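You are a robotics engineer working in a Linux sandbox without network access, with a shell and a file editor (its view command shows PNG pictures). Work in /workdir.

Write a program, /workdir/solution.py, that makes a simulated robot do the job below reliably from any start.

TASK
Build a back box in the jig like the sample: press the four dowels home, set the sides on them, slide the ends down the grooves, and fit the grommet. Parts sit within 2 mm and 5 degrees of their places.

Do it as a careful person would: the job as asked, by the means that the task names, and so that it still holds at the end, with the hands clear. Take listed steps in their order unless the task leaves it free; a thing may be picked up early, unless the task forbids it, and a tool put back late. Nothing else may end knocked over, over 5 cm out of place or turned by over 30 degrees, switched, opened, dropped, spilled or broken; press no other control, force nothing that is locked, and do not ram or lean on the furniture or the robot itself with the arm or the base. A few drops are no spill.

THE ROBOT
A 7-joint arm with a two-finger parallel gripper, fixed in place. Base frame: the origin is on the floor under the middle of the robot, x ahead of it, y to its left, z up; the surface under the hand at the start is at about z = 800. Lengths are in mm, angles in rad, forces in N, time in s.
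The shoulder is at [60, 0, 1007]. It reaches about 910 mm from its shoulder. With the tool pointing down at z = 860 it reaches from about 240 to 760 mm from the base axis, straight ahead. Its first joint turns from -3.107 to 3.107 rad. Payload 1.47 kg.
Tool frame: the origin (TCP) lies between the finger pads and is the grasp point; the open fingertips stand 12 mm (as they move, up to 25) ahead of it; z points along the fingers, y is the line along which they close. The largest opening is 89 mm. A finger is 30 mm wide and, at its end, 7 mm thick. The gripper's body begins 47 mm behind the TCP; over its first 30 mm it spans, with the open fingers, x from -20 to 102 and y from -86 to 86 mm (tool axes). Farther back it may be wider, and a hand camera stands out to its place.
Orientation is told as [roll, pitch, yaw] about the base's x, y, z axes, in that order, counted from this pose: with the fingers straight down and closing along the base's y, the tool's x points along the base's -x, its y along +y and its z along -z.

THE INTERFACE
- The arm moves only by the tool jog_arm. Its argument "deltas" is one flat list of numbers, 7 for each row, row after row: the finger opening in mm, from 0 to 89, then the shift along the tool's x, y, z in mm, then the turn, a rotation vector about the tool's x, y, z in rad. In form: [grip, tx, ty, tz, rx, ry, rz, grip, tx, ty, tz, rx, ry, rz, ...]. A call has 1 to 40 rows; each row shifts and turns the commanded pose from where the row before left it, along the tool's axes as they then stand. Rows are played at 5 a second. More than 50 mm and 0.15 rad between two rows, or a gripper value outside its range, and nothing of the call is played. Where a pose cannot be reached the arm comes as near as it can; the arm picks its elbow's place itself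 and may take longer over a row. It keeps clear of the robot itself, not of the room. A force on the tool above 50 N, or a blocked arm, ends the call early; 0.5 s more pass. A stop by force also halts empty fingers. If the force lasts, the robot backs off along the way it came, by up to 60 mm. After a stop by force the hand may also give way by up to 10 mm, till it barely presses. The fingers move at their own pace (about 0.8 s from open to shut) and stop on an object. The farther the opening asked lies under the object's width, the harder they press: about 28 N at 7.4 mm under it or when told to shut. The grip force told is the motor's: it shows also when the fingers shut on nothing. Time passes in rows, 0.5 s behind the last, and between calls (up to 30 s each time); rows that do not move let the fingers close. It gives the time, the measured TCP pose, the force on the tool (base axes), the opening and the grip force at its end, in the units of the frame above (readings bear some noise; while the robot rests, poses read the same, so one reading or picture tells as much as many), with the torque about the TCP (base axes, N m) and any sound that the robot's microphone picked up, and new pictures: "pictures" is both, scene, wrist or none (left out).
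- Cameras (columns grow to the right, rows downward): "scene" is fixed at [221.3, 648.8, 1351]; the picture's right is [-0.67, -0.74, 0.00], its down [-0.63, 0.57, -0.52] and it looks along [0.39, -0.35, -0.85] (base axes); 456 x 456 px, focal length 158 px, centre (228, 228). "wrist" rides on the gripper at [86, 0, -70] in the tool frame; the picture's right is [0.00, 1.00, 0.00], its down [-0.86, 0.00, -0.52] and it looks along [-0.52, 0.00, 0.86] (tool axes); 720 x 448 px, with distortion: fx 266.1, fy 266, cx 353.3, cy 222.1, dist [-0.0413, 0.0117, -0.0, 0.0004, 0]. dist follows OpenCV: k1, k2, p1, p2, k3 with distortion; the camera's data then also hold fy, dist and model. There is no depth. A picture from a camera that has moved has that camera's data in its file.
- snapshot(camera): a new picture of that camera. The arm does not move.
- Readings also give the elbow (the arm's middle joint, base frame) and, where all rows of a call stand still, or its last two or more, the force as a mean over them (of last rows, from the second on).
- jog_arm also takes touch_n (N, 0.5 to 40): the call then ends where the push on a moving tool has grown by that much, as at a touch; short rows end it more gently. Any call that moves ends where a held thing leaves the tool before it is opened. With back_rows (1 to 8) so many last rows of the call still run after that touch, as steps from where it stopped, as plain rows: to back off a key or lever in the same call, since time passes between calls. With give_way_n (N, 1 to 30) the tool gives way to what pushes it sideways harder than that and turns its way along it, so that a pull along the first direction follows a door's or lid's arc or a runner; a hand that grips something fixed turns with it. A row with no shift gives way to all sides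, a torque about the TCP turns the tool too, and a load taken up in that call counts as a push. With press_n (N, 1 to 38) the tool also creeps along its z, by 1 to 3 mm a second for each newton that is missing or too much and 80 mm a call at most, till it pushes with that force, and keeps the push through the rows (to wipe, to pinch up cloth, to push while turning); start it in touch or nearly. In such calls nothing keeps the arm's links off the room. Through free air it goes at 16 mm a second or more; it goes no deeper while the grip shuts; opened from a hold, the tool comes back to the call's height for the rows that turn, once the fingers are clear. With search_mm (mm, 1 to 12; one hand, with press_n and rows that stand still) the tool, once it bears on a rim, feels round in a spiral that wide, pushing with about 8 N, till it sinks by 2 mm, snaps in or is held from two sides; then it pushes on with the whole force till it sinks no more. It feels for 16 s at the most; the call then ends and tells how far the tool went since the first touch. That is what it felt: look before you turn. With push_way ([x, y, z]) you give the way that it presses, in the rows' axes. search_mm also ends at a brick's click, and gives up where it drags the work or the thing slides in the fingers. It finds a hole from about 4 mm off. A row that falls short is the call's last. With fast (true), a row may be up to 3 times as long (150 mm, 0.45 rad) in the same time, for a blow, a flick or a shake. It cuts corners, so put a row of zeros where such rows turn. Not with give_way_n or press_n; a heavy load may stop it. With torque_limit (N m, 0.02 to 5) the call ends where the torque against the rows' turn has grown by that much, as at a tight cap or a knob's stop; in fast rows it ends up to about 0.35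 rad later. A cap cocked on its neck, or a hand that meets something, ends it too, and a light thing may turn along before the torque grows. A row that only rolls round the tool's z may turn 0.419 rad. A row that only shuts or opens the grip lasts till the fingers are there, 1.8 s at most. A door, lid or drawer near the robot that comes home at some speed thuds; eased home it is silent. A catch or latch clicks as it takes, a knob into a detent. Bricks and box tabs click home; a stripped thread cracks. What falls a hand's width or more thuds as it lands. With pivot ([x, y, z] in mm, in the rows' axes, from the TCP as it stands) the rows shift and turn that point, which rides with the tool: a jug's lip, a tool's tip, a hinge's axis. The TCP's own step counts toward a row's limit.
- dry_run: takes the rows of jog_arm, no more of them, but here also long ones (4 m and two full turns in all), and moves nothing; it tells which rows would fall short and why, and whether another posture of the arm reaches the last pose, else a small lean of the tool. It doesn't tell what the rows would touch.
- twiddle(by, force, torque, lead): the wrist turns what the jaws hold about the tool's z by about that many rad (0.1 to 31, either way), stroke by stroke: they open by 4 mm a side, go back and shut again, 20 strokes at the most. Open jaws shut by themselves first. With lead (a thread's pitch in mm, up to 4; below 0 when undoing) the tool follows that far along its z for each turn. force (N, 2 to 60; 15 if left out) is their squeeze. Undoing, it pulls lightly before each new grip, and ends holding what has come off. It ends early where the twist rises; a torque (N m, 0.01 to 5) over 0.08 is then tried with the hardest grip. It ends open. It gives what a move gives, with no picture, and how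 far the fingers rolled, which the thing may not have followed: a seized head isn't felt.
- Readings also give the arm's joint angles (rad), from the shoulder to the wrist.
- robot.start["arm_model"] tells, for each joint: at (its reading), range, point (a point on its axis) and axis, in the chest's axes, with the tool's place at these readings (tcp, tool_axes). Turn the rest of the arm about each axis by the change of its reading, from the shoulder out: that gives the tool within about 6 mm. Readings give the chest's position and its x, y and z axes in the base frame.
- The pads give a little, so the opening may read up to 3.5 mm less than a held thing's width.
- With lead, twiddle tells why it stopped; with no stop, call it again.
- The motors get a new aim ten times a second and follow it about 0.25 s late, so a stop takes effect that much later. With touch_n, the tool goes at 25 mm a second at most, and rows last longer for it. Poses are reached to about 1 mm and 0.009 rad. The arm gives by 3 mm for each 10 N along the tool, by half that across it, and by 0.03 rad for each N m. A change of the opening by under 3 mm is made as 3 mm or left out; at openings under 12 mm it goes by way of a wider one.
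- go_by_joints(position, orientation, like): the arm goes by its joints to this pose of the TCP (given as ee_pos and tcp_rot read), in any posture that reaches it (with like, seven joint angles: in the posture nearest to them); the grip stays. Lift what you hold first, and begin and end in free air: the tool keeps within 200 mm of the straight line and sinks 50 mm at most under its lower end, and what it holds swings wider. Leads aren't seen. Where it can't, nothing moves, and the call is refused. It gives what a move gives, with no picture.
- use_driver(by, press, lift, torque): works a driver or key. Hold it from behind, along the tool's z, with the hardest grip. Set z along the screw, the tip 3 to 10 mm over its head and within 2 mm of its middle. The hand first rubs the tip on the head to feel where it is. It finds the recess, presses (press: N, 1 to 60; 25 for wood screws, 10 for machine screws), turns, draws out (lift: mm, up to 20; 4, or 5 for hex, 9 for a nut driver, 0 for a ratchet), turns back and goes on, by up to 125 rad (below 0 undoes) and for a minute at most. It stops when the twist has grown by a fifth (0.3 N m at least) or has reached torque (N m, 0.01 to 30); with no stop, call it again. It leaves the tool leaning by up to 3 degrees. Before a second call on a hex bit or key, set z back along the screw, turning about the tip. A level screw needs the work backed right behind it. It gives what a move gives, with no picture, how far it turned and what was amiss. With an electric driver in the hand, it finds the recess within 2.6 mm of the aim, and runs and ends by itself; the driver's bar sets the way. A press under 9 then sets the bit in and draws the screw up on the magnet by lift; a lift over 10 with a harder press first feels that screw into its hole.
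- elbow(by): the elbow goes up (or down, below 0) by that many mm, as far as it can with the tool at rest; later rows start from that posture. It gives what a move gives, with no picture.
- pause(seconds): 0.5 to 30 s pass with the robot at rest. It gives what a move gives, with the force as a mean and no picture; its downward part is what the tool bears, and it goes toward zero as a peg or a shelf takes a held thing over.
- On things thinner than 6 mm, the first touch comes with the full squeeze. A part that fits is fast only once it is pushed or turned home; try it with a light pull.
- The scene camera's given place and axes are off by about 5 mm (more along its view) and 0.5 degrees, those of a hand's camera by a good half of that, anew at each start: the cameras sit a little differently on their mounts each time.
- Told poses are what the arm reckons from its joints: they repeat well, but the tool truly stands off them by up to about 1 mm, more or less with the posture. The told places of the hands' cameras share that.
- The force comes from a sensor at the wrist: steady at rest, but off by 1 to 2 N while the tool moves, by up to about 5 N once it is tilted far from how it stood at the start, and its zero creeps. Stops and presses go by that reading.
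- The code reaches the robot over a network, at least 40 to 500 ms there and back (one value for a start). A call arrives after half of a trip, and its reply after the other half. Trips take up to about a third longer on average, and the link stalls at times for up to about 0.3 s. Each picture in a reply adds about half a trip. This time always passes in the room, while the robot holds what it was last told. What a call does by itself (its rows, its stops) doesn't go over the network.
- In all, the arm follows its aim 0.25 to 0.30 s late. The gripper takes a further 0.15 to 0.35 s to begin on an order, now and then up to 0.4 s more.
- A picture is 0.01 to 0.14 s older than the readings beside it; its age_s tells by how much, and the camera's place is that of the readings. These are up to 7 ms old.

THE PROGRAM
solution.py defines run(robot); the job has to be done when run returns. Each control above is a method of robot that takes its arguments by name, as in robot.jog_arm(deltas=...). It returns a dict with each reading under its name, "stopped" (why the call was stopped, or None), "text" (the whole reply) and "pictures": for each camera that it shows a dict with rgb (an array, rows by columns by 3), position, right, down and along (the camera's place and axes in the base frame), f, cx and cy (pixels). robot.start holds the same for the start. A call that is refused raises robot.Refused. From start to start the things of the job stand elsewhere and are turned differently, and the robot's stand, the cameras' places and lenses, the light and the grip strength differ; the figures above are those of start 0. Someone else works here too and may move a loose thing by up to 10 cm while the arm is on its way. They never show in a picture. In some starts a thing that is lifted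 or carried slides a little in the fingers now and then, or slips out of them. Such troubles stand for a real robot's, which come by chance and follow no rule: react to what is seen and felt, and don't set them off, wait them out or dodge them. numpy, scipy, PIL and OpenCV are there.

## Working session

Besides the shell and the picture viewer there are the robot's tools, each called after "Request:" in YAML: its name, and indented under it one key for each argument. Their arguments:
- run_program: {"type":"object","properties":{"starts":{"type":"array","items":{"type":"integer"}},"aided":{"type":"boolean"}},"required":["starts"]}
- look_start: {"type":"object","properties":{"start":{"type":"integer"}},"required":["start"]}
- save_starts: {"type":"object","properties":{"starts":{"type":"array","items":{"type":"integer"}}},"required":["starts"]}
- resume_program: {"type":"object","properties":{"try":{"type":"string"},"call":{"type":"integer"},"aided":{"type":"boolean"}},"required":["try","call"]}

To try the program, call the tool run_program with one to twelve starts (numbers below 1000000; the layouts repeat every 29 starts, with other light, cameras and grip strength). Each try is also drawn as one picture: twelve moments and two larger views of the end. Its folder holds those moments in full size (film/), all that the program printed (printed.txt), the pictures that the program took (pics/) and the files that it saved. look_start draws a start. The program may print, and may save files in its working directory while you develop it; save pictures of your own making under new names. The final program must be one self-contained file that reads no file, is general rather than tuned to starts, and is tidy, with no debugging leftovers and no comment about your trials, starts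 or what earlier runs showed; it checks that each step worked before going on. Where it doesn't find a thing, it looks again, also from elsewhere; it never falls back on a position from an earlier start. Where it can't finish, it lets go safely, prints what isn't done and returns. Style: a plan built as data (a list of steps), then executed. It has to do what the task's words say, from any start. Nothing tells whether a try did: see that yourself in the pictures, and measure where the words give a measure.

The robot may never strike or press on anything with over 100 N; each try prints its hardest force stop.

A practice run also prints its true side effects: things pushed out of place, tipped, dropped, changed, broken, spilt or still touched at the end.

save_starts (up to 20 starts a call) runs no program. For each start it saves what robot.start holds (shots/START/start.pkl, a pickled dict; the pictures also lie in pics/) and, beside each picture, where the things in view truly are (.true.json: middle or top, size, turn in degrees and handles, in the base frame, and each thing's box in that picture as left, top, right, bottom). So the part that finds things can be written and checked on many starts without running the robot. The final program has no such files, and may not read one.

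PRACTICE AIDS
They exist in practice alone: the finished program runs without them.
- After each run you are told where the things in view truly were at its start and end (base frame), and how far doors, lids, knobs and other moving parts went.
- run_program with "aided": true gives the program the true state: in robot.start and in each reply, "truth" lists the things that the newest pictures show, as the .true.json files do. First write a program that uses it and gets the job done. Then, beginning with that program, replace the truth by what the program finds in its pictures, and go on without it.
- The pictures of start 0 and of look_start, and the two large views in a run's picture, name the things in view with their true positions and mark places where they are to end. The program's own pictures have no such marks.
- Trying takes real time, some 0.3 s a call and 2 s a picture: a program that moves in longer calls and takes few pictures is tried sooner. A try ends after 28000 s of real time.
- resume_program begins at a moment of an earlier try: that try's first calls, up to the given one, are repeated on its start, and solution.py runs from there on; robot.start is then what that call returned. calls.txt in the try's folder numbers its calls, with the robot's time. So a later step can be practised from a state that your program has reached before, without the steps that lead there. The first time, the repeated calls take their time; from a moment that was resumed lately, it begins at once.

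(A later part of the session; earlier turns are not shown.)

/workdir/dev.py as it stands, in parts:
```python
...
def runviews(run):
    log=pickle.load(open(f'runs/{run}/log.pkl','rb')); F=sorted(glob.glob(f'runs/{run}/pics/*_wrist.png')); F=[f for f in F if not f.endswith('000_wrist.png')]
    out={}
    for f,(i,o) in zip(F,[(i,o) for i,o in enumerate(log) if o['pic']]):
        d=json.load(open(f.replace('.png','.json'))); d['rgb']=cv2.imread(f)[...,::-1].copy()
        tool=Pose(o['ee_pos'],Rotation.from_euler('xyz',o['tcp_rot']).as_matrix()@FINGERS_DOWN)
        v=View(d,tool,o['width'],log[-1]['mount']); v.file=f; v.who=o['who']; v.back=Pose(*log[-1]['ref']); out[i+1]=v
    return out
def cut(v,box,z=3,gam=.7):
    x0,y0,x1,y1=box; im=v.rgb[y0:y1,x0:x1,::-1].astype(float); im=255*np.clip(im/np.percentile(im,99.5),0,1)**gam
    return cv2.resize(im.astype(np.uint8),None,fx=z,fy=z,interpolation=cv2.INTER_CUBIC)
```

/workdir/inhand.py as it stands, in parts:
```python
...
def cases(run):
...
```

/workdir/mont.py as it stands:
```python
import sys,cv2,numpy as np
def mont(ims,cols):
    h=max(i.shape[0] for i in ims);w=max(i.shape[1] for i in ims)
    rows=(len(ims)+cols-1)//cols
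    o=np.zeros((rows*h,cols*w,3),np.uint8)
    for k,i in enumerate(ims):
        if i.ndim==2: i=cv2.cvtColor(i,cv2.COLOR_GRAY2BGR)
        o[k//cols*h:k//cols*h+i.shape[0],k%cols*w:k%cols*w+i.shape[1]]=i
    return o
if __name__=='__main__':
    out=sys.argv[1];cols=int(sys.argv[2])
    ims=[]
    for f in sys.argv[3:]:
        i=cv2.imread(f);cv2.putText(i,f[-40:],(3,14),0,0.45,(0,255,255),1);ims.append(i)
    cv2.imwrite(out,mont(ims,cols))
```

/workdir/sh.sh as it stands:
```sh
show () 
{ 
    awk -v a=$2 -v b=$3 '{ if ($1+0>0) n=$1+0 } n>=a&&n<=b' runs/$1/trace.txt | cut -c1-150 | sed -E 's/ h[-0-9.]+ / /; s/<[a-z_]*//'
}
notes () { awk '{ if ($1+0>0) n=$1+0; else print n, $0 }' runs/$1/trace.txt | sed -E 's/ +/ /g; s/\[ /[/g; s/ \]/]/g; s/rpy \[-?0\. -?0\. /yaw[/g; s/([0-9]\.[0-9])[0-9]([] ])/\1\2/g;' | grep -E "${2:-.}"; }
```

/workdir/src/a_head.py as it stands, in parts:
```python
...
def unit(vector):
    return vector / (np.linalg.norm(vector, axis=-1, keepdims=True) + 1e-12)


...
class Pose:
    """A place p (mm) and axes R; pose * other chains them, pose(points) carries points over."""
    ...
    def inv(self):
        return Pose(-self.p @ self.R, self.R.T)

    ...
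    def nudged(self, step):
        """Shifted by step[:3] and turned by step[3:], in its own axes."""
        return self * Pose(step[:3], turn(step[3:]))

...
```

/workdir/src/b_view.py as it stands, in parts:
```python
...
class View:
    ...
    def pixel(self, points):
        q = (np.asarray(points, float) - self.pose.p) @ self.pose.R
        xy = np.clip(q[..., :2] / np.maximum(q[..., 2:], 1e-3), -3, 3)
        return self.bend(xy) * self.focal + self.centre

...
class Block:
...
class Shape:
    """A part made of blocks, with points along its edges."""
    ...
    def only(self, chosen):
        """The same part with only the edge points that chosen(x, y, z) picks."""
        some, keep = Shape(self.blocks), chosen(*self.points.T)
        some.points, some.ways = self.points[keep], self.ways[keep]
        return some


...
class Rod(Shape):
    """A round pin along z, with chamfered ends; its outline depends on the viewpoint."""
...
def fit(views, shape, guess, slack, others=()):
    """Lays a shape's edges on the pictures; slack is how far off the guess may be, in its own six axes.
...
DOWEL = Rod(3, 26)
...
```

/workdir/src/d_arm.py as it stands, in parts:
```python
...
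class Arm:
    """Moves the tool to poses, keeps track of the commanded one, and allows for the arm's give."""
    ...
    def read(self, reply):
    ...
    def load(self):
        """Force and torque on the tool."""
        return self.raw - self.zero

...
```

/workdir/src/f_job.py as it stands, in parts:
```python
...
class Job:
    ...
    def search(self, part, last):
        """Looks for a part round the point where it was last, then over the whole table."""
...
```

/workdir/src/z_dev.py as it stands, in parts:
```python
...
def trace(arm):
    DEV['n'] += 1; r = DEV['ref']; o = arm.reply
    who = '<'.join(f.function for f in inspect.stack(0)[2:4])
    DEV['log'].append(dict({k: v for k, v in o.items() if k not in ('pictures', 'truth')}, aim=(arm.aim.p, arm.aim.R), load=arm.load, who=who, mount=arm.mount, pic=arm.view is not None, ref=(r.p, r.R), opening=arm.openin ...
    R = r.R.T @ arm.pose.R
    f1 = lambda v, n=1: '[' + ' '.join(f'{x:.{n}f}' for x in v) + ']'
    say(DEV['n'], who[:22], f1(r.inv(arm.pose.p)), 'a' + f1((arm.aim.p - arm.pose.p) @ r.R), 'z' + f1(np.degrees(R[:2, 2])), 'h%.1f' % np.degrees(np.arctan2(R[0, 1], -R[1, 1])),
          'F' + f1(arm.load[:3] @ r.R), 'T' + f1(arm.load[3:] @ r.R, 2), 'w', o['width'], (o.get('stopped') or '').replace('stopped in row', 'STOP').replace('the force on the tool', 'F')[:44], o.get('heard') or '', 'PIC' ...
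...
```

View /workdir/v/a.png

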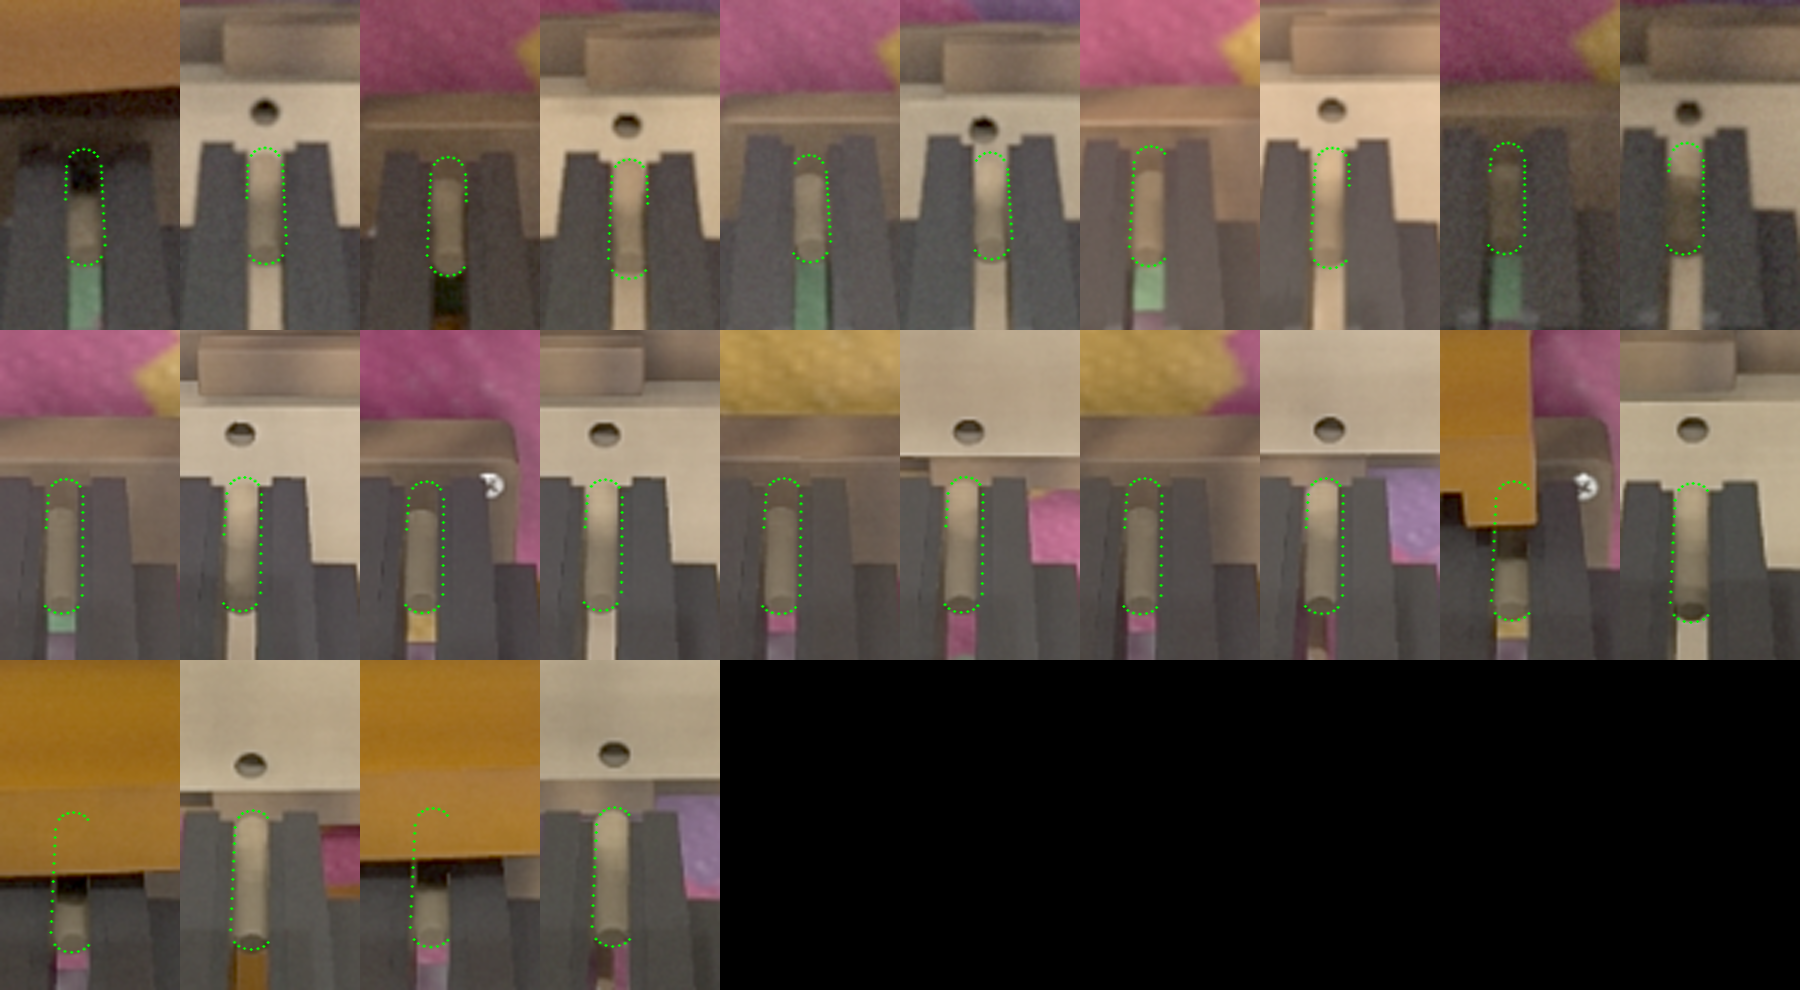

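```bash
cd /workdir && . ./sh.sh; for s in 0 3 5 6 7 8 16 18 21 22 28; do echo $s $(notes 015_start$s 'tips|calib' | cut -d' ' -f2-); done; notes 015_start0 'sunk|released|proud' | sed -n 9,32p; show 015_start0 170 200
```

```text
0 calib [407.1 484.0 -0.7 -0.4 -1.2 -1.9 -0. -0. -0.0] 4 rms 0.48 tips [0. -0.2 25.] 0.9 plywood [149.3 126.5 93.4]
3 calib [562.0 489.2 -0.8 0.7 -2.0 2.3 0. -0.0 0.0] 4 rms 0.43 tips [0. 0.0 25.] 0.9 plywood [169.0 136.0 95.5]
5 calib [442.5 538.0 -0.8 -0.9 -4.2 5.4 0. 0. -0.] 4 rms 0.36 tips [0. -0.3 25.] 0.9 plywood [144.8 121.2 88.8]
6 calib [484.4 567.6 -0.8 -1.9 -0.4 0.9 -0. 0. -0.] 4 rms 0.46 tips [0. -0.3 25.] 1.0 plywood [172.9 148.6 111.9]
7 calib [451.4 507.8 -0.9 0.4 -2.3 4.3 -0. -0.0 0.0] 4 rms 0.46 tips [0. -0.2 25.] 1.0 plywood [149.3 127.8 95.4]
8 calib [537.1 460.3 -0.7 3.1 -2.1 2.1 -0. -0. 0.] 4 rms 0.44 tips [0. -0.3 25.] 1.0 plywood [159.1 136.0 104.4]
16 calib [576.9 439.3 -0.8 2.1 -0.7 -3.3 0. 0. 0.0] 4 rms 0.48 tips [0. 0.0 25.] 0.9 plywood [204.4 159.9 115.3]
18 calib [526.2 371.5 -0.8 -2.1 -3.6 3.1 -0. 0. -0.0] 4 rms 0.42 tips [0. -0.0 25.] 1.0 plywood [144.5 121.3 94.0]
21 calib [424.4 582.6 -0.7 -1.4 -0.7 1.1 0. 0.0 0.] 4 rms 0.44 tips [0. -0.1 25.] 0.9 plywood [159.9 133.9 100.3]
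22 calib [505.2 536.7 -0.8 1.9 0.7 -2.5 0. 0. -0.] 4 rms 0.46 tips [0. -0.5 25.] 0.9 plywood [132.4 108.7 78.2]
28 calib [478.2 488.9 -0.8 1.6 -2.2 4.8 -0. 0. 0.] 4 rms 0.39 tips [0. 0.1 25.] 0.9 plywood [149.3 130.4 96.1]
90 sunk -0.1 depth 0.0 offset [0.3 0.2 7.9]
97 sunk 0.1 depth 0.2 offset [-1.9 -0.3 7.7]
105 sunk 0.0 depth 0.1 offset [-0.7 1.5 7.8]
114 sunk 0.1 depth 0.2 offset [0.4 1.3 7.7]
123 sunk 0.0 depth 0.0 offset [1.9 -0.0 7.9]
130 sunk 0.1 depth 0.3 offset [1.1 -1.1 7.6]
138 sunk 0.1 depth 0.2 offset [-1.2 -1.2 7.7]
146 sunk 0.1 depth 0.3 offset [-2.0 0.1 7.6]
153 sunk 0.0 depth 0.2 offset [-2.0 1.4 7.7]
161 sunk 0.5 depth 1.0 offset [-0.4 3.7 6.9]
168 sunk 0.0 depth 0.2 offset [0.5 2.5 7.7]
176 sunk 0.2 depth 0.4 offset [1.8 1.7 7.5]
184 sunk 0.1 depth 0.3 offset [3.0 0.1 7.6]
191 sunk 0.1 depth 0.3 offset [2.2 -1.7 7.6]
199 sunk 0.1 depth 0.4 offset [0.6 -2.8 7.5]
207 sunk 2.9 depth 3.2 offset [-0.8 -3.5 4.7]
210 released [-1.8 0.1 7.5] rpy [-1.0 -8.4 0.0] 0.68
214 proud 5.13
229 proud 5.23
246 proud 5.23
261 proud 5.23
293 sunk 2.3 depth 2.9 offset [-0.3 -0.3 5.1]
297 released [-0.1 0.1 7.4] rpy [-2.5 3.8 -0.1] 0.87
301 proud 7.53
170 rise [-59.9 -44.1 42.8] a[0.6 1.3 -0.1] z[-0.4 -2.4] F[-0.1 -0.0 -0.0] T[0.01 -0.04 0.00] w 6.0   
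171 settle [-60.2 -45.9 42.7] a[1.0 0.6 0.3] z[-0.4 -2.4] F[0.0 0.1 0.0] T[-0.02 -0.04 -0.02] w 6.0   
172 settle [-57.9 -45.7 42.7] a[-0.0 1.3 0.3] z[-0.4 -2.4] F[-0.1 0.1 -0.2] T[-0.03 -0.05 0.01] w 6.0   
173 settle [-58.8 -44.8 42.8] a[-0.2 1.0 0.2] z[-0.4 -2.4] F[-0.1 0.1 -0.0] T[0.01 -0.04 0.00] w 6.0   
174 rise [-59.0 -44.5 39.8] a[0.1 0.7 0.0] z[-0.4 -2.4] F[0.1 -0.0 0.3] T[-0.02 -0.01 0.00] w 6.0 STOP 6: F changed by as much as 
175 bear [-59.6 -45.2 39.7] a[0.8 -0.7 -3.8] z[0.1 -2.0] F[-0.1 1.3 5.5] T[0.01 -0.12 0.00] w 6.0   
176 bear [-59.8 -45.4 39.6] a[1.8 -1.4 -7.2] z[0.5 -1.9] F[-0.7 1.6 9.3] T[0.05 -0.05 0.00] w 6.0   
    sunk 0.2 depth 0.43 offset [1.8  1.77 7.57]
177 bear [-59.4 -45.4 39.7] a[0.5 1.7 0.3] z[-0.0 -2.1] F[0.0 0.1 0.9] T[-0.02 -0.03 0.00] w 6.0   
178 rise [-59.3 -44.6 43.0] a[0.5 0.8 0.0] z[-0.0 -2.1] F[-0.0 0.2 0.2] T[-0.02 -0.01 -0.01] w 6.0   
179 settle [-59.3 -47.8 42.8] a[0.6 0.8 0.2] z[-0.0 -2.1] F[-0.2 0.4 -0.0] T[-0.04 -0.06 -0.01] w 6.0   
180 settle [-59.2 -47.7 42.9] a[1.0 1.4 0.1] z[-0.0 -2.1] F[-0.3 0.4 -0.0] T[-0.06 -0.05 -0.01] w 6.0   
181 settle [-58.0 -46.9 42.9] a[0.4 1.3 0.1] z[-0.0 -2.1] F[0.2 0.2 -0.1] T[-0.04 0.00 0.00] w 6.0   
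182 rise [-58.1 -46.9 39.8] a[0.4 1.2 0.0] z[-0.0 -2.1] F[-0.3 0.2 0.5] T[-0.02 -0.03 0.00] w 6.0 STOP 6: F changed by as much as 
183 bear [-58.0 -46.8 39.8] a[-0.1 -0.3 -3.8] z[-0.1 -2.2] F[0.1 1.2 5.1] T[0.00 -0.05 -0.01] w 6.0   
184 bear [-58.2 -46.9 39.7] a[-0.2 -1.3 -7.2] z[0.0 -2.0] F[1.3 0.7 9.5] T[0.00 -0.11 0.00] w 6.0   
    sunk 0.1 depth 0.34 offset [3.03 0.19 7.66]
185 bear [-58.9 -47.3 39.8] a[0.2 1.7 -0.0] z[-0.0 -2.5] F[0.0 0.2 0.6] T[-0.04 -0.01 -0.01] w 6.0   
186 rise [-58.7 -47.2 42.8] a[0.0 1.6 -0.0] z[-0.0 -2.5] F[0.0 0.1 -0.0] T[-0.00 -0.01 -0.01] w 6.0   
187 settle [-59.9 -50.4 43.6] a[0.7 1.7 -0.6] z[0.0 -1.9] F[-0.3 0.0 0.1] T[-0.01 -0.06 -0.01] w 6.0   
188 settle [-59.1 -48.6 43.2] a[0.6 1.3 -0.2] z[0.0 -1.9] F[-0.0 0.0 -0.1] T[0.01 -0.02 -0.01] w 6.0   
189 rise [-58.8 -48.7 39.8] a[0.3 1.5 0.0] z[0.0 -1.9] F[-0.1 0.1 -0.1] T[0.01 -0.04 -0.02] w 6.0 STOP 5: F changed by as much as 
190 bear [-58.8 -48.7 39.7] a[0.3 0.1 -3.7] z[-0.1 -2.2] F[0.2 1.0 5.2] T[0.05 -0.07 -0.01] w 6.0   
191 bear [-58.9 -48.8 39.7] a[0.5 -0.8 -7.3] z[-0.1 -2.1] F[0.6 0.5 9.5] T[0.02 -0.07 -0.01] w 6.0   
    sunk 0.1 depth 0.34 offset [ 2.21 -1.77  7.66]
192 bear [-59.3 -48.7 39.8] a[0.4 1.9 -0.1] z[0.4 -2.4] F[0.2 -0.1 0.9] T[-0.01 -0.01 -0.01] w 6.0   
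193 rise [-59.4 -48.4 43.0] a[0.5 1.6 -0.3] z[0.4 -2.4] F[-0.0 -0.1 0.0] T[0.00 -0.05 -0.01] w 6.0   
194 settle [-61.0 -51.7 43.0] a[0.5 1.9 0.0] z[-0.1 -2.4] F[-0.2 -0.0 -0.1] T[-0.01 -0.05 0.00] w 6.0   
195 settle [-59.9 -49.5 42.4] a[0.1 1.7 0.6] z[-0.1 -2.4] F[-0.1 0.1 -0.1] T[-0.04 -0.03 -0.01] w 6.0   
196 settle [-60.0 -49.6 42.5] a[-0.4 1.6 0.5] z[-0.1 -2.4] F[-0.1 0.1 -0.1] T[-0.01 -0.03 -0.01] w 6.0   
197 rise [-60.7 -49.5 39.7] a[0.4 1.5 0.0] z[-0.1 -2.4] F[-0.1 0.2 0.4] T[-0.02 -0.02 -0.02] w 6.0 STOP 5: F changed by as much as
198 bear [-60.5 -50.0 39.6] a[0.8 0.3 -3.7] z[-0.2 -2.0] F[-0.8 1.1 4.6] T[0.04 0.01 -0.01] w 6.0   
199 bear [-60.7 -50.0 39.6] a[0.9 -0.5 -7.1] z[0.1 -2.0] F[-0.6 -0.9 9.5] T[-0.01 -0.01 0.00] w 6.0   
    sunk 0.1 depth 0.44 offset [ 0.64 -2.86  7.56]
200 bear [-60.7 -50.0 39.3] a[0.2 1.7 0.2] z[0.3 -2.5] F[-0.1 0.1 0.1] T[-0.04 -0.06 0.00] w 6.0   
```

```bash
cd /workdir && . ./sh.sh; show 015_start0 204 229; cat > t11.py <<'E'
from dev import *
ims=[]
for run,cs in (('015_start0',(210,277,278)),('015_start28',(13,14,190))):
    V=runviews(run); print([k for k in V])
    for c in cs:
        c=min(V,key=lambda k:abs(k-c)); v=V[c]
        p=v.pixel(v.back(-62,-44,10) if c>20 else v.back(-45,-125,5)).astype(int)
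        ims.append(cut(v,(max(p[0]-60,0),max(p[1]-50,0),p[0]+60,p[1]+50),4))
cv2.imwrite('v/a.png',mont(ims,3))
E
python3 t11.py; notes 015_start28 'match dowel 1|grip|FOUND' | head -14
```

```text
204 rise [-61.9 -49.8 39.7] a[0.1 2.0 0.0] z[-0.2 -2.0] F[-0.1 0.0 0.2] T[-0.02 -0.03 -0.01] w 6.0 STOP 6: F changed by as much as
205 bear [-62.3 -50.6 36.8] a[0.7 1.4 -0.9] z[0.2 -2.5] F[-0.1 -0.2 1.5] T[-0.00 -0.03 0.00] w 6.0   
206 bear [-62.1 -50.6 36.8] a[1.0 0.7 -4.8] z[0.1 -2.2] F[-0.8 -1.2 7.5] T[-0.07 -0.03 0.00] w 6.0   
207 bear [-62.0 -50.5 36.8] a[0.8 -0.2 -7.8] z[-0.1 -2.3] F[-0.2 -1.8 11.9] T[-0.03 0.00 -0.01] w 6.0   
    sunk 2.9 depth 3.25 offset [-0.83 -3.56  4.75]
208 bear [-62.0 -50.4 37.7] a[-0.0 2.1 -0.2] z[0.0 -2.4] F[-0.1 -0.0 0.2] T[0.01 -0.02 0.00] w 6.0   
209 grip [-62.1 -50.3 37.8] a[0.0 2.0 -0.3] z[0.0 -2.4] F[-0.1 -0.0 0.1] T[0.01 -0.03 0.00] w 16.1   
210 rise [-61.9 -50.0 58.8] a[-0.2 1.7 -0.3] z[0.0 -2.4] F[-0.1 0.1 0.2] T[-0.03 -0.04 -0.01] w 16.1   PIC
    released [-1.8   0.12  7.52] rpy [-1.09 -8.48  0.05] 0.68
211 grip [-61.9 -50.0 58.7] a[-0.2 1.7 -0.2] z[0.0 -2.4] F[-0.1 0.2 0.2] T[-0.02 -0.05 -0.01] w 0.0   
212 travel [-61.8 -46.4 58.2] a[-0.0 2.4 0.3] z[0.0 -0.3] F[-0.2 0.1 0.0] T[-0.02 -0.06 -0.01] w 0.0   
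213 settle [-61.8 -43.8 58.3] a[-0.0 1.4 0.1] z[0.0 -0.3] F[-0.1 0.1 -0.1] T[0.01 -0.02 -0.01] w 0.0   
214 rise [-61.8 -43.0 48.1] a[-0.0 0.6 0.0] z[0.0 -0.3] F[-0.1 -0.0 0.4] T[-0.01 -0.02 0.00] w 0.0 STOP 10: F changed by as much as w
    proud 5.13
215 bear [-62.1 -44.5 48.0] a[0.6 -0.2 -3.8] z[0.0 0.0] F[0.1 0.4 5.5] T[-0.06 -0.04 0.02] w 0.0   
216 bear [-61.8 -44.1 47.6] a[1.0 -1.3 -7.2] z[-0.1 -0.0] F[-0.2 0.4 9.0] T[-0.06 -0.03 0.00] w 0.0   
217 bear [-61.8 -43.7 47.5] a[1.2 -2.8 -11.0] z[-0.1 -0.1] F[-0.3 1.0 14.0] T[-0.13 -0.02 -0.01] w 0.0   
218 bear [-61.9 -44.1 47.5] a[1.6 -3.7 -14.7] z[0.2 0.0] F[0.1 1.2 18.8] T[-0.16 -0.01 0.01] w 0.0   
219 bear [-61.3 -44.6 47.4] a[1.6 -4.1 -18.4] z[-0.1 -0.1] F[0.1 -1.5 24.9] T[-0.24 -0.06 0.01] w 0.0   
220 bear [-61.4 -44.7 47.2] a[2.0 -6.2 -22.7] z[0.2 -0.7] F[0.3 -0.7 30.2] T[-0.23 -0.02 0.01] w 0.0   
221 bear [-61.4 -44.8 47.2] a[2.6 -7.8 -27.0] z[0.1 -0.4] F[-0.3 -0.4 35.0] T[-0.25 -0.00 -0.02] w 0.0   
222 bear [-61.5 -44.8 47.2] a[2.9 -9.4 -31.2] z[0.1 -0.3] F[0.2 -1.3 40.5] T[-0.31 -0.03 0.01] w 0.0   
223 bear [-61.2 -44.9 47.2] a[3.1 -10.8 -34.5] z[-0.2 -0.3] F[-0.6 0.6 44.0] T[-0.39 -0.03 -0.01] w 0.0   
224 bear [-61.3 -45.0 47.2] a[2.1 -7.8 -25.5] z[-0.1 -0.4] F[-0.6 1.0 33.5] T[-0.29 -0.03 0.01] w 0.0   
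225 bear [-61.3 -44.9 47.4] a[1.2 -4.5 -16.4] z[0.1 -0.3] F[-0.4 0.7 22.1] T[-0.24 -0.04 0.02] w 0.0   
226 bear [-61.4 -45.3 47.6] a[0.3 -0.9 -7.4] z[0.2 0.0] F[-0.2 0.7 11.0] T[-0.10 -0.02 0.00] w 0.0   
227 bear [-61.7 -44.5 48.7] a[-0.1 1.9 0.0] z[-0.3 0.4] F[-0.1 0.1 0.1] T[-0.03 -0.01 0.01] w 0.0   
228 rise [-61.9 -44.2 52.8] a[0.1 1.5 -0.1] z[-0.3 0.4] F[-0.1 -0.3 0.1] T[0.01 -0.03 0.02] w 0.0   
229 rise [-62.0 -43.7 48.2] a[0.3 1.0 0.0] z[-0.3 0.4] F[0.2 0.2 0.6] T[-0.04 0.02 0.00] w 0.0 STOP 6: F changed by as much as was as
    proud 5.23
[1, 2, 3, 4, 5, 6, 8, 9, 10, 11, 12, 15, 16, 18, 29, 46, 50, 51, 53, 61, 75, 78, 79, 81, 210, 278, 279, 280, 283, 284, 286, 297, 313, 316, 317, 319, 323, 333, 336, 337, 339, 345, 356, 359, 360, 362, 371, 382, 385, 386, 388, 391, 392, 393, 396, 397, 399, 403, 408, 409, 410, 411, 412, 413, 414, 415, 416, 417, 418, 419, 420, 421, 422, 423, 424]
[1, 2, 3, 4, 5, 6, 8, 9, 10, 11, 12, 13, 14, 15, 18, 19, 21, 29, 43, 46, 47, 49, 127, 191, 192, 193, 196, 197, 199, 209, 226, 227, 228, 231, 232, 237, 238, 241, 242, 244, 250, 261, 264, 265, 267, 277, 289, 292, 293, 295, 299, 311, 314, 315, 317, 321, 332, 335, 336, 338, 342, 353, 354]
11 FOUND far side [-52.8 -96.1 5.] yaw[-177.6]
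11 FOUND near side [-240. -55.2 5.] yaw[-123.7]
11 FOUND grommet [70.4 151.2 -2.5] yaw[-167.1]
11 grip [0. 0. 2.] rpy [180. 0. 0.] 0.03
12 match dowel 1 [-44.8 -124.9 1.] yaw[90.] 0.9 0.2 
14 match dowel 1 [21.9 -166.9 -3.] yaw[-157.7] 0.3 0.0 
14 match dowel 1 [21.9 -166.9 -3.] yaw[105.5] 0.2 0.0 
14 match dowel 1 [32.3 -166.7 -3.] yaw[56.4] 0.3 0.0 
14 match dowel 1 [32.2 -166.7 -3.] yaw[-158.4] 0.3 0.1 
14 grip [0. 0. 2.] rpy [180. 0. 0.] 0.01
15 grip [0. 0. 2.] rpy [180. 0. 0.] 0.01
42 grip [0. 0. 2.] rpy [180. 0. 0.] 0.03
43 grip [0. 0. 2.] rpy [180. 0. 0.] 0.03
192 grip [0. 0. 2.] rpy [180. 0. 0.] 0.01
```

View /workdir/v/a.png

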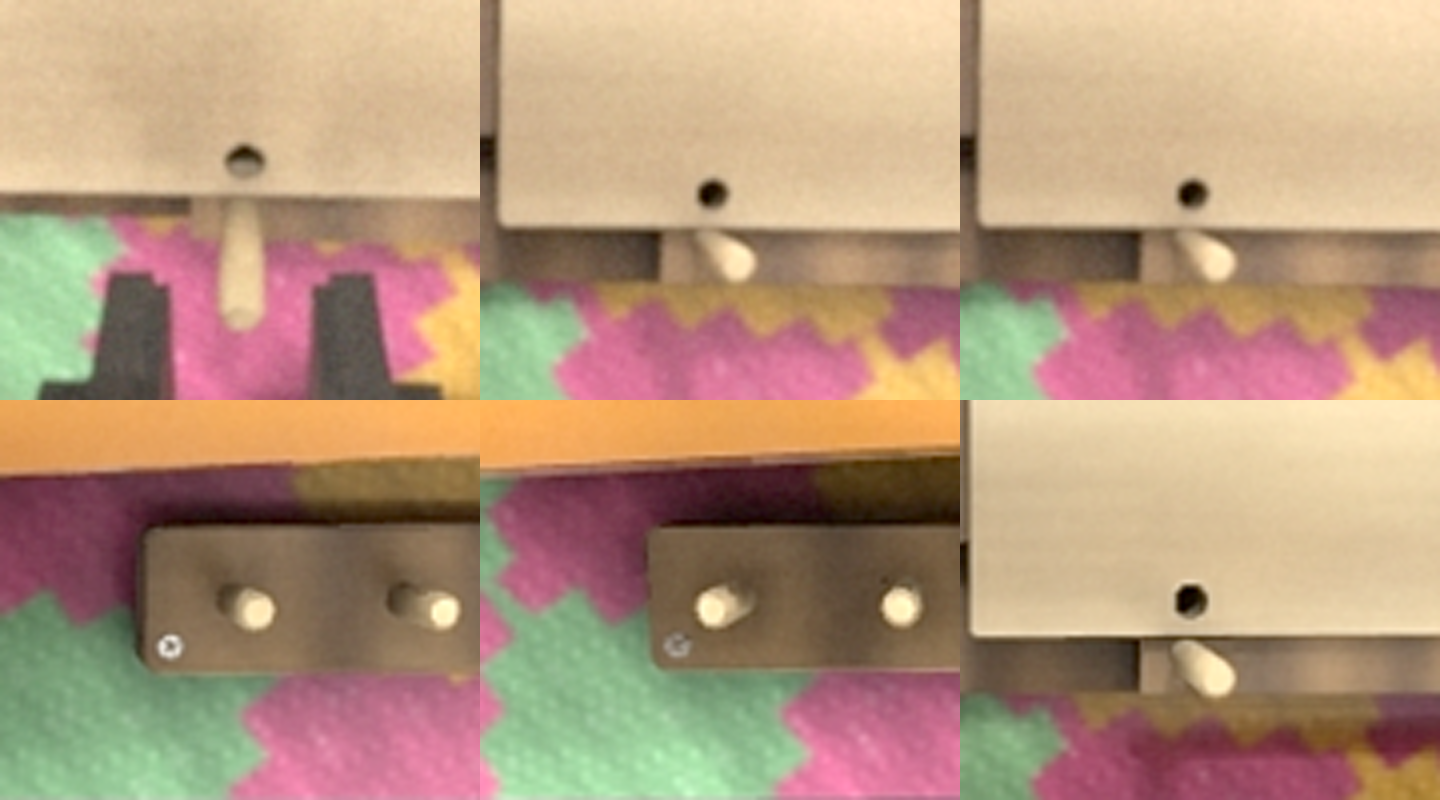

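```bash
cd /workdir && . ./sh.sh; cat > t11.py <<'E'
from dev import *
class R: pass
def mk(n):
    r=R(); r.start=pickle.load(open(f'shots/{n%29}/start.pkl','rb')); return Arm(r)
def reach(arm,pose):
    hand = pose(0, 0, -247); inward = arm.shoulder - hand
    return np.linalg.norm(hand + 76 * unit(inward - (inward @ pose.R[:, 2]) * pose.R[:, 2]) - arm.shoulder)
for n,cs in ((3,(19,20,21)),(6,(18,19)),(21,(19,)),(22,(18,25,29,30,47,48,55)),(16,(18,298,299))):
    arm=mk(n); log=pickle.load(open(f'runs/015_start{n}/log.pkl','rb'))
    for c in cs:
        o=log[c-1]; arm.read(o); print(n,c,round(reach(arm,arm.pose),1),round(reach(arm,Pose(*o['aim'])),1),o['joint angles'],(o['aim'][0]-arm.pose.p).round(1))
# hole response
import re
for f in sorted(glob.glob('runs/01[45]_*/trace.txt')):
    L=open(f).read().split('\n')
    for i,l in enumerate(L):
        if l.startswith('    sunk') and float(l.split()[1])>.45:
            j=i-1
            while 'bear' in L[j]: j-=1
            zs=[(float(re.findall(r'\[(.*?)\]',k)[0].split()[2]),float(re.findall(r'F\[(.*?)\]',k)[0].split()[2])) for k in L[j:i]]
            print(f[5:-10],l.split()[3],' '.join(f'{zs[0][0]-z:.1f}@{F:.0f}' for z,F in zs[1:]),end=' | ')
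    print()
E
python3 t11.py; grep -n -B6 -A3 'went above\|above 50\| N' runs/015_start8/trace.txt | cut -c1-170 | head -14; notes 015_start8 'in hand|height|released|proud' | sed -n '17,40p'
```

```text
3 19 642.9 642.9 [1.004, 1.124, -0.436, 0.663, 0.405, 1.255, 0.044] [ 1.  -0.1 -0.1]
3 20 635.3 635.0 [1.028, 1.052, -0.443, 0.803, 0.405, 1.197, 0.01] [ 0.4 -0.4  0.2]
3 21 632.5 632.4 [1.031, 1.061, -0.436, 0.836, 0.407, 1.155, 0.005] [ 0.1 -0.4  0. ]
6 18 634.7 634.7 [1.22, 1.077, -0.489, 0.805, 0.403, 1.094, 0.14] [-1.6  0.3 -0.5]
6 19 625.8 625.9 [1.241, 1.016, -0.492, 0.923, 0.403, 1.045, 0.112] [-0.5  0.1 -0.5]
21 19 633.0 633.7 [1.223, 1.016, -0.283, 0.843, 0.216, 1.152, 0.19] [0.2 0.6 1. ]
22 18 642.5 642.0 [1.004, 1.093, -0.115, 0.679, 0.068, 1.213, 0.22] [-0.7 -0.1  0.3]
22 25 648.3 648.4 [0.661, 1.326, 0.264, 0.445, 0.44, 1.358, -0.072] [-0.4 -0.6  0. ]
22 29 648.2 650.8 [0.634, 1.403, 0.539, 0.335, 0.157, 1.396, -0.009] [ 0.7  1.3 -0.2]
22 30 648.3 648.3 [0.634, 1.403, 0.539, 0.335, 0.157, 1.396, -0.009] [0. 0. 0.]
22 47 649.0 650.1 [0.583, 1.377, 0.705, 0.429, -0.005, 1.347, 0.023] [1.3 0.7 0.1]
22 48 648.9 648.9 [0.583, 1.377, 0.705, 0.429, -0.005, 1.347, 0.023] [0. 0. 0.]
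22 55 648.0 648.0 [0.534, 1.529, 1.539, 0.375, -0.848, 1.447, 0.168] [0. 0. 0.]
16 18 634.9 635.1 [1.108, 1.134, -0.84, 0.78, 0.761, 1.361, -0.166] [0.2 0.  0. ]
16 298 648.3 652.3 [0.428, 1.321, 0.522, 0.475, 0.182, 1.457, -0.145] [ 3.1  2.3 -0.3]
16 299 648.3 648.3 [0.428, 1.321, 0.522, 0.475, 0.182, 1.457, -0.145] [0. 0. 0.]
014_start1 2.78 0.6@4 1.4@9 | 014_start1 4.81 0.2@5 1.6@9 | 014_start1 2.8 0.9@4 1.8@8 2.1@10 | 014_start1 2.7 0.9@3 1.2@8 2.2@10 | 
014_start20 3.9 0.4@4 0.9@8 1.9@8 2.8@10 | 014_start20 3.87 1.9@4 2.7@9 | 014_start20 2.83 0.0@4 0.7@8 1.9@9 | 014_start20 3.0 0.6@3 1.8@7 2.0@10 | 


015_start0 3.0 1.0@4 1.4@8 2.7@11 | 015_start0 2.5 1.4@4 2.1@9 | 015_start0 1.05 0.1@5 0.5@9 | 015_start0 3.25 2.9@2 2.9@8 2.9@12 | 015_start0 2.9 1.1@3 2.0@7 2.3@10 | 


015_start18 2.6 0.7@5 1.7@8 2.0@10 | 015_start18 4.0 0.8@4 1.7@8 3.0@10 | 015_start18 2.71 0.8@4 2.2@9 | 015_start18 1.77 0.3@3 1.1@7 1.4@10 | 


015_start28 2.1 0.9@5 1.7@9 | 015_start28 4.37 2.2@3 2.1@10 | 015_start28 2.7 0.7@4 0.9@8 1.8@9 | 

015_start5 2.5 0.8@4 1.7@9 | 015_start5 4.4 0.8@5 1.8@8 3.3@10 | 015_start5 2.7 0.8@4 1.7@8 1.9@11 | 015_start5 3.0 0.9@3 1.2@7 2.2@10 | 
015_start6 1.45 0.2@5 0.6@9 | 
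015_start7 2.8 0.5@4 2.0@7 2.4@11 | 015_start7 2.6 0.8@4 1.4@8 1.9@10 | 015_start7 2.8 0.3@4 0.6@8 1.8@9 | 015_start7 3.8 0.5@4 1.7@7 2.8@9 | 
015_start8 3.7 0.5@4 2.1@8 2.4@10 | 015_start8 4.21 0.6@4 2.0@8 3.4@10 | 015_start8 2.3 0.4@5 1.0@9 | 015_start8 3.18 0.3@4 1.4@7 2.0@10 | 
280-191 bear<press [62.2 -44.4 46.8] a[0.0 -4.3 -12.9] z[-0.2 0.1] h89.9 F[-0.1 0.7 15.0] T[0.05 0.02 0.01] w 0.0   
281-192 bear<press [62.6 -44.0 46.1] a[-0.5 -5.3 -16.2] z[-0.3 -0.0] h90.1 F[-0.0 0.2 19.1] T[0.04 0.01 -0.01] w 0.0   
282-193 bear<press [62.0 -44.0 45.5] a[-0.4 -6.4 -19.7] z[0.0 -0.1] h90.1 F[-0.1 0.4 23.1] T[0.03 -0.01 0.00] w 0.0   
283-194 bear<press [62.1 -44.0 45.4] a[-0.5 -7.5 -23.7] z[-0.0 0.1] h90.1 F[-0.7 -1.7 28.9] T[-0.03 0.03 0.01] w 0.0   
284-195 bear<press [62.1 -44.0 45.2] a[-0.9 -9.4 -28.3] z[0.2 -0.1] h90.1 F[0.3 -0.2 32.9] T[0.00 0.00 0.00] w 0.0   
285-196 bear<press [62.4 -44.0 45.1] a[-1.1 -10.8 -32.4] z[-0.3 0.1] h90.1 F[-0.5 -2.8 39.7] T[-0.06 0.01 0.00] w 0.0   
286:197 bear<press [62.6 -44.3 42.9] a[0.0 0.0 0.0] z[-0.2 -0.0] h90.1 F[-0.1 -1.3 3.5] T[-0.06 -0.04 0.01] w 0.0 STOP 3: F passed its limit at 69 N (the read snap 
287-198 press_home<fit_part [62.6 -44.0 42.8] a[-0.0 -0.3 0.1] z[-0.2 0.1] h90.1 F[0.2 -1.4 3.8] T[-0.05 -0.01 0.00] w 0.0   
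288-199 rise<press_home [63.3 -44.2 50.5] a[-0.7 -0.1 2.0] z[-0.3 0.0] h90.0 F[-0.1 0.1 0.2] T[0.01 0.02 0.00] w 0.0   
289-200 settle<press_home [61.9 -43.9 50.6] a[-0.1 -0.2 1.9] z[-0.3 0.0] h90.0 F[0.0 0.0 0.1] T[0.03 0.06 0.01] w 0.0   
219 in hand [-0. -0.0 0.] yaw[-0.3] 0.7 slid [0.2 0.0 0.6] rpy [0. 0.0 -0.2] 0.83
224 height 0.1 offset [0.0 -0.3 0.1]
226 released [-0.0 0.7 0.1] rpy [-0.1 0.0 0.] 0.89
230 proud 0.4
243 in hand [-0. 0.1 -0.] yaw[-0.3] 0.6 slid [0.2 0.1 0.7] rpy [0. 0.1 -0.3] 0.91
246 height -0.1 offset [0.4 0.0 -0.1]
248 released [0.6 -0.6 0.5] rpy [-0.3 0.1 -0.] 0.88
251 proud 0.2
265 in hand [-0. -0.0 0.] yaw[-0.3] 0.8 slid [-0.6 -0.0 -0.1] rpy [-0. 0.5 -0.2] 0.78
269 height 0.0 offset [0.2 -0.2 -0.]
271 released [-0.5 -0.4 0.9] rpy [0.8 0.5 0.] 0.98
275 proud 0.2
288 in hand [-0. -0.0 0.] yaw[-0.3] 0.8 slid [-0.0 -0.0 0.0] rpy [-0. 0.0 -0.3] 0.86
290 height 5.3 offset [-0.2 0.1 5.3]
292 released [-0.1 -0.1 -0.1] rpy [0.1 0.8 0.] 0.94
295 proud 0.1
309 in hand [0. 0.3 0.] yaw[-0.0] 0.7 slid [1.1 0.3 -0.2] rpy [-0. -1.4 -0.1] 0.9
313 height -0.2 offset [-0.0 -0.6 -0.2]
315 released [-1.5 -0.4 -0.3] rpy [-0.4 -1.5 0.] 0.97
319 proud 0.2
```

```bash
cd /workdir && cat > snaps.py <<'E'
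import re,glob,sys
for f in sorted(glob.glob(f'runs/{sys.argv[1]}_*/trace.txt')):
    L=open(f).read().split('\n'); out=[]
    for i,l in enumerate(L):
        if ' snap ' in l:
            F=lambda k:float(re.findall(r'F\[(.*?)\]',k)[0].split()[2])
            rel=[k for k in L[:i] if 'released' in k]
            m=re.search(r'at (\d+) N',l)
            out.append(f'{F(L[i-1]) if "F[" in L[i-1] else 0:.0f}>{F(l):.0f}'+(f'!{m[1]}' if m else '')+(' ('+','.join(f'{float(x):.0f}' for x in re.findall(r'rpy \[(.*?)\]',rel[-1])[0].split()[:2])+')' if rel else ''))
    if out: print(f[5:-10],*out,sep='  ')
E
python3 snaps.py '01[45]'; . ./sh.sh; show 015_start8 180 192
```

```text
014_start1  27>36!61 (1,8)  20>20 (-1,-7)  20>20 (-0,-2)  23>23 (-1,-1)
014_start20  14>14 (1,3)  15>15 (0,-1)  18>19 (1,-1)  15>15 (1,-3)
015_start0  23>25 (-0,-1)  16>16 (-1,8)  19>20 (-3,4)
015_start18  16>16 (-2,7)  14>13 (0,-7)  18>17 (-0,0)  24>24 (-0,-1)
015_start28  20>24!51 (0,-9)  25>26 (-0,-7)
015_start5  20>22 (-1,-3)  14>15 (1,-11)  23>22 (0,-2)  24>25 (2,-5)
015_start7  16>17 (1,-10)  20>20 (-0,-8)  20>21 (-0,-4)  13>13 (1,2)
015_start8  13>14 (-1,6)  22>24 (4,13)  20>22 (1,-0)  40>4!69 (-1,2)
180 bear [63.1 -41.1 37.7] a[0.9 -0.7 -0.9] z[-0.2 -5.1] F[-0.7 0.7 1.8] T[-0.01 0.04 -0.01] w 6.0   
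181 bear [62.5 -40.6 38.8] a[0.7 -0.3 -0.4] z[0.2 -5.0] F[0.1 -0.5 1.2] T[-0.02 0.01 0.00] w 6.0   
182 grip [62.4 -40.6 38.7] a[0.8 -0.3 -0.3] z[0.2 -5.0] F[0.2 -0.2 -0.1] T[-0.03 0.01 0.00] w 16.0   
183 rise [62.4 -41.0 59.1] a[0.8 0.1 0.3] z[0.2 -5.0] F[-0.1 -0.1 -0.4] T[-0.01 -0.01 -0.01] w 16.0   PIC
    released [ 1.63 -0.07  7.44] rpy [-0.85  1.64  0.01] 0.94
184 grip [62.2 -41.0 60.1] a[1.0 0.1 -0.7] z[0.2 -5.0] F[0.1 -0.1 -0.4] T[-0.01 0.04 -0.01] w 0.0   
185 travel [61.4 -44.0 59.9] a[0.9 0.0 -0.5] z[0.1 -0.0] F[-0.0 -0.2 -0.2] T[0.02 0.01 -0.01] w 0.0   
186 settle [62.4 -43.3 60.0] a[0.4 -0.7 -0.4] z[0.1 -0.0] F[0.1 -0.2 -0.3] T[-0.00 -0.01 -0.01] w 0.0   
187 rise [62.7 -43.3 50.5] a[0.1 -0.6 0.0] z[0.1 -0.0] F[0.0 0.1 0.7] T[0.01 0.04 0.01] w 0.0 STOP 9: F changed by as much as was ask
    proud 7.5
188 bear [61.9 -44.6 49.3] a[0.3 -1.3 -3.0] z[-0.3 -0.0] F[-0.2 0.1 4.4] T[-0.01 0.04 0.01] w 0.0   
189 bear [61.7 -43.9 48.2] a[0.6 -2.6 -6.1] z[0.1 0.1] F[-0.3 0.3 7.6] T[-0.01 0.01 0.01] w 0.0   
190 bear [62.2 -44.0 47.7] a[0.3 -3.8 -9.8] z[0.3 -0.3] F[-0.3 0.8 11.7] T[0.02 -0.01 0.00] w 0.0   
191 bear [62.2 -44.4 46.8] a[0.0 -4.3 -12.9] z[-0.2 0.1] F[-0.1 0.7 15.0] T[0.05 0.02 0.01] w 0.0   
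192 bear [62.6 -44.0 46.1] a[-0.5 -5.3 -16.2] z[-0.3 -0.0] F[-0.0 0.2 19.1] T[0.04 0.01 -0.01] w 0.0   
```

```bash
cd /workdir && cat > t11.py <<'E'
from inhand import *
def tipshape(w):
    h=w/2+5.9
    return Shape([Block((-16, 16), (-h, h), (10, 24))], 1).only(lambda x, y, z: (x == 16) & (abs(y) == h))
for run in sorted(os.listdir('runs')):
    if run[:3] not in('015',): continue
    log=pickle.load(open(f'runs/{run}/log.pkl','rb')); out=[]
    for c,part,v,g,t,v0 in cases(run):
        if part.shape is not DOWEL: continue
        P,s=fit([v],tipshape(v.opening),v.tool,(0,2.5,0,0,0,0))
        op=v.opening; v.opening=12
        D,sd=fit([v],Rod(2.9,26),g,(0,1,0,0,0,0)); v.opening=op
        out.append(f'{v.tool.inv(P.p)[1]:.2f}/{v.tool.inv(D.p)[1]:.2f}({s:.1f},{sd:.1f})')
    if out: print(run[9:],round(log[-1]['job']['tips'][1],2),*out[:4])
E
python3 t11.py
```

```text
0 -0.21 -0.22/-0.34(0.9,0.6) -0.24/-0.35(0.9,0.9) -0.11/-0.03(0.7,0.6) -0.45/-0.46(0.6,0.6)
16 0.05 -0.29/-0.49(0.8,0.6) -0.04/-0.32(0.6,0.6) 0.06/-0.23(0.8,0.5)
18 -0.09 -0.16/0.53(0.5,0.7) -0.20/0.30(0.5,0.6) 0.46/0.55(0.6,0.7) 0.45/0.35(0.5,0.7)
21 -0.11 -0.27/-0.14(1.0,0.6) -0.39/-0.31(0.9,0.7) -0.33/-0.23(0.9,0.5) -0.22/-0.14(0.8,0.6)
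22 -0.52 -0.32/-0.56(1.0,0.6) -0.06/-0.32(0.9,0.7) -0.35/-0.58(1.0,0.6)
28 0.19 0.01/-0.10(0.5,0.8) -0.09/-0.08(0.5,0.5) 0.46/-0.31(0.5,0.7)
3 0.09 0.33/-0.07(0.9,0.4) 0.32/0.11(0.7,0.4) 0.09/0.19(0.6,0.3) 0.26/0.10(0.5,0.4)
5 -0.3 0.26/0.05(0.5,0.7) 0.09/-0.20(0.5,0.8) 0.19/-0.04(0.5,0.8) -0.13/-0.42(0.5,0.6)
6 -0.3 -0.49/-0.18(0.5,0.6) -0.39/-0.11(0.5,0.5) -0.52/-0.03(0.5,0.7)
7 -0.24 0.14/-0.15(1.0,0.7) -0.09/-0.42(0.9,0.7) -0.36/-0.61(0.6,0.7) -0.16/-0.57(0.6,0.7)
8 -0.3 0.28/-0.76(0.5,0.6) 0.10/-0.87(0.5,0.7) 0.06/-1.01(0.5,0.7) 0.02/-1.03(0.5,0.7)
```

```bash
cd /workdir && sed -i 's/v.tool,(0,2.5,0,0,0,0))/v.tool.nudged([8,0,0,0,0,0]),(7.9,2.5,0,0,0,0))/; s/h=w\/2+5.9/h=(w\/2+5.9)*0.9/; s/g,(0,1,0,0,0,0))/g,(5,1.2,5,0,0,0))/' t11.py && python3 t11.py
```

```text
0 -0.21 -0.20/-0.35(0.4,0.7) -0.34/-0.32(0.1,0.9) 0.12/-0.13(0.5,0.8) -0.20/-0.43(0.2,0.9)
16 0.05 0.09/-0.61(0.1,0.6) 0.34/-0.66(0.2,0.8) 0.40/-0.39(0.1,0.7)
18 -0.09 -0.14/0.48(0.2,0.7) -0.21/0.28(0.1,0.8) -0.00/0.52(0.0,0.9) -0.11/0.35(0.4,0.8)
21 -0.11 -0.32/-0.23(0.3,0.7) -0.47/-0.34(0.2,0.7) -1.39/-0.24(0.6,0.7) -0.39/-0.11(0.2,0.7)
22 -0.52 -0.20/-0.55(0.3,0.9) -2.07/-0.32(0.7,0.6) -1.62/-0.56(0.5,0.6)
28 0.19 0.60/-0.11(0.2,0.9) 0.67/-0.13(0.2,0.7) -1.34/-0.33(0.6,0.8)
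3 0.09 0.52/-0.04(0.2,0.6) 0.53/0.09(0.3,0.6) 0.42/-0.02(0.1,0.6) 0.63/-0.18(0.1,0.3)
5 -0.3 -0.05/0.06(0.1,0.8) -0.17/-0.20(0.1,0.8) -0.11/-0.05(0.2,0.7) -0.45/-0.42(0.2,0.9)
6 -0.3 0.73/-0.26(0.6,0.7) -0.45/-0.16(0.1,0.8) 0.47/-0.03(0.1,0.7)
7 -0.24 0.30/-0.17(0.3,0.8) 0.29/-0.45(0.3,0.9) -0.18/-0.69(0.7,0.9) -0.11/-0.60(0.6,0.9)
8 -0.3 0.50/-0.76(0.2,0.8) 0.32/-0.94(0.1,0.7) 0.22/-1.05(0.3,0.8) 0.17/-1.13(0.2,0.8)
```

```bash
cd /workdir && cat > t11.py <<'E'
from inhand import *
class RodEnds(Rod):
    def edges(self,eye):
        p,w=super().edges(eye); return p[24:],w[24:]
for run in sorted(os.listdir('runs')):
    if run[:3] not in('014','015',): continue
    out=[]
    for c,part,v,g,t,v0 in cases(run):
        if part.shape is not DOWEL: continue
        v.opening=12
        r=[fit([v],RodEnds(3,26),g.nudged([d,0,0,0,0,0]),(7,0,0,0,0,0)) for d in (-4,4)]
        out.append('/'.join(f'{g.inv(D.p)[0]:.1f}' for D,s in r)+f'({r[0][1]:.1f})')
    if out: print(run[9:],*out[:4])
E
python3 t11.py
```

```text
1 -0.5/6.2(0.4) 0.3/6.9(0.4) -0.6/2.5(0.7) 0.1/2.9(0.6)
20 -0.3/-0.3(0.5) -0.4/-0.3(0.4) 0.5/0.5(0.4) 0.3/3.3(0.6)
0 0.5/7.7(0.6) 0.2/6.1(0.5) -0.7/3.0(0.3) -1.0/4.4(0.8)
16 0.2/3.8(0.8) -1.5/8.5(0.2) -2.4/7.7(0.4)
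18 0.4/8.7(0.4) 0.1/6.5(0.4) -1.3/5.8(0.5) -0.5/5.0(0.6)
21 -0.5/3.1(0.4) -2.3/8.5(0.4) -2.3/9.5(0.4) 0.6/11.3(0.2)
22 -0.6/3.6(0.4) 0.1/0.1(0.4) 0.0/0.0(0.5)
28 0.4/3.7(0.5) -1.2/4.3(0.6) -0.6/3.3(0.6)
3 0.3/4.4(0.4) -8.2/3.9(0.4) -0.4/3.0(0.6) 2.7/2.7(0.4)
5 0.0/-0.0(0.6) 0.1/8.2(0.4) -0.4/5.8(0.5) -1.0/5.3(0.9)
6 -0.7/3.4(0.4) -3.4/8.1(0.4) -3.1/6.9(0.5)
7 -0.6/-0.5(0.7) 0.4/0.4(0.5) -0.5/3.9(0.5) -0.0/5.5(0.3)
8 -0.7/6.8(0.6) -0.6/3.2(0.6) -0.6/3.3(0.6) -0.7/4.4(0.6)
```

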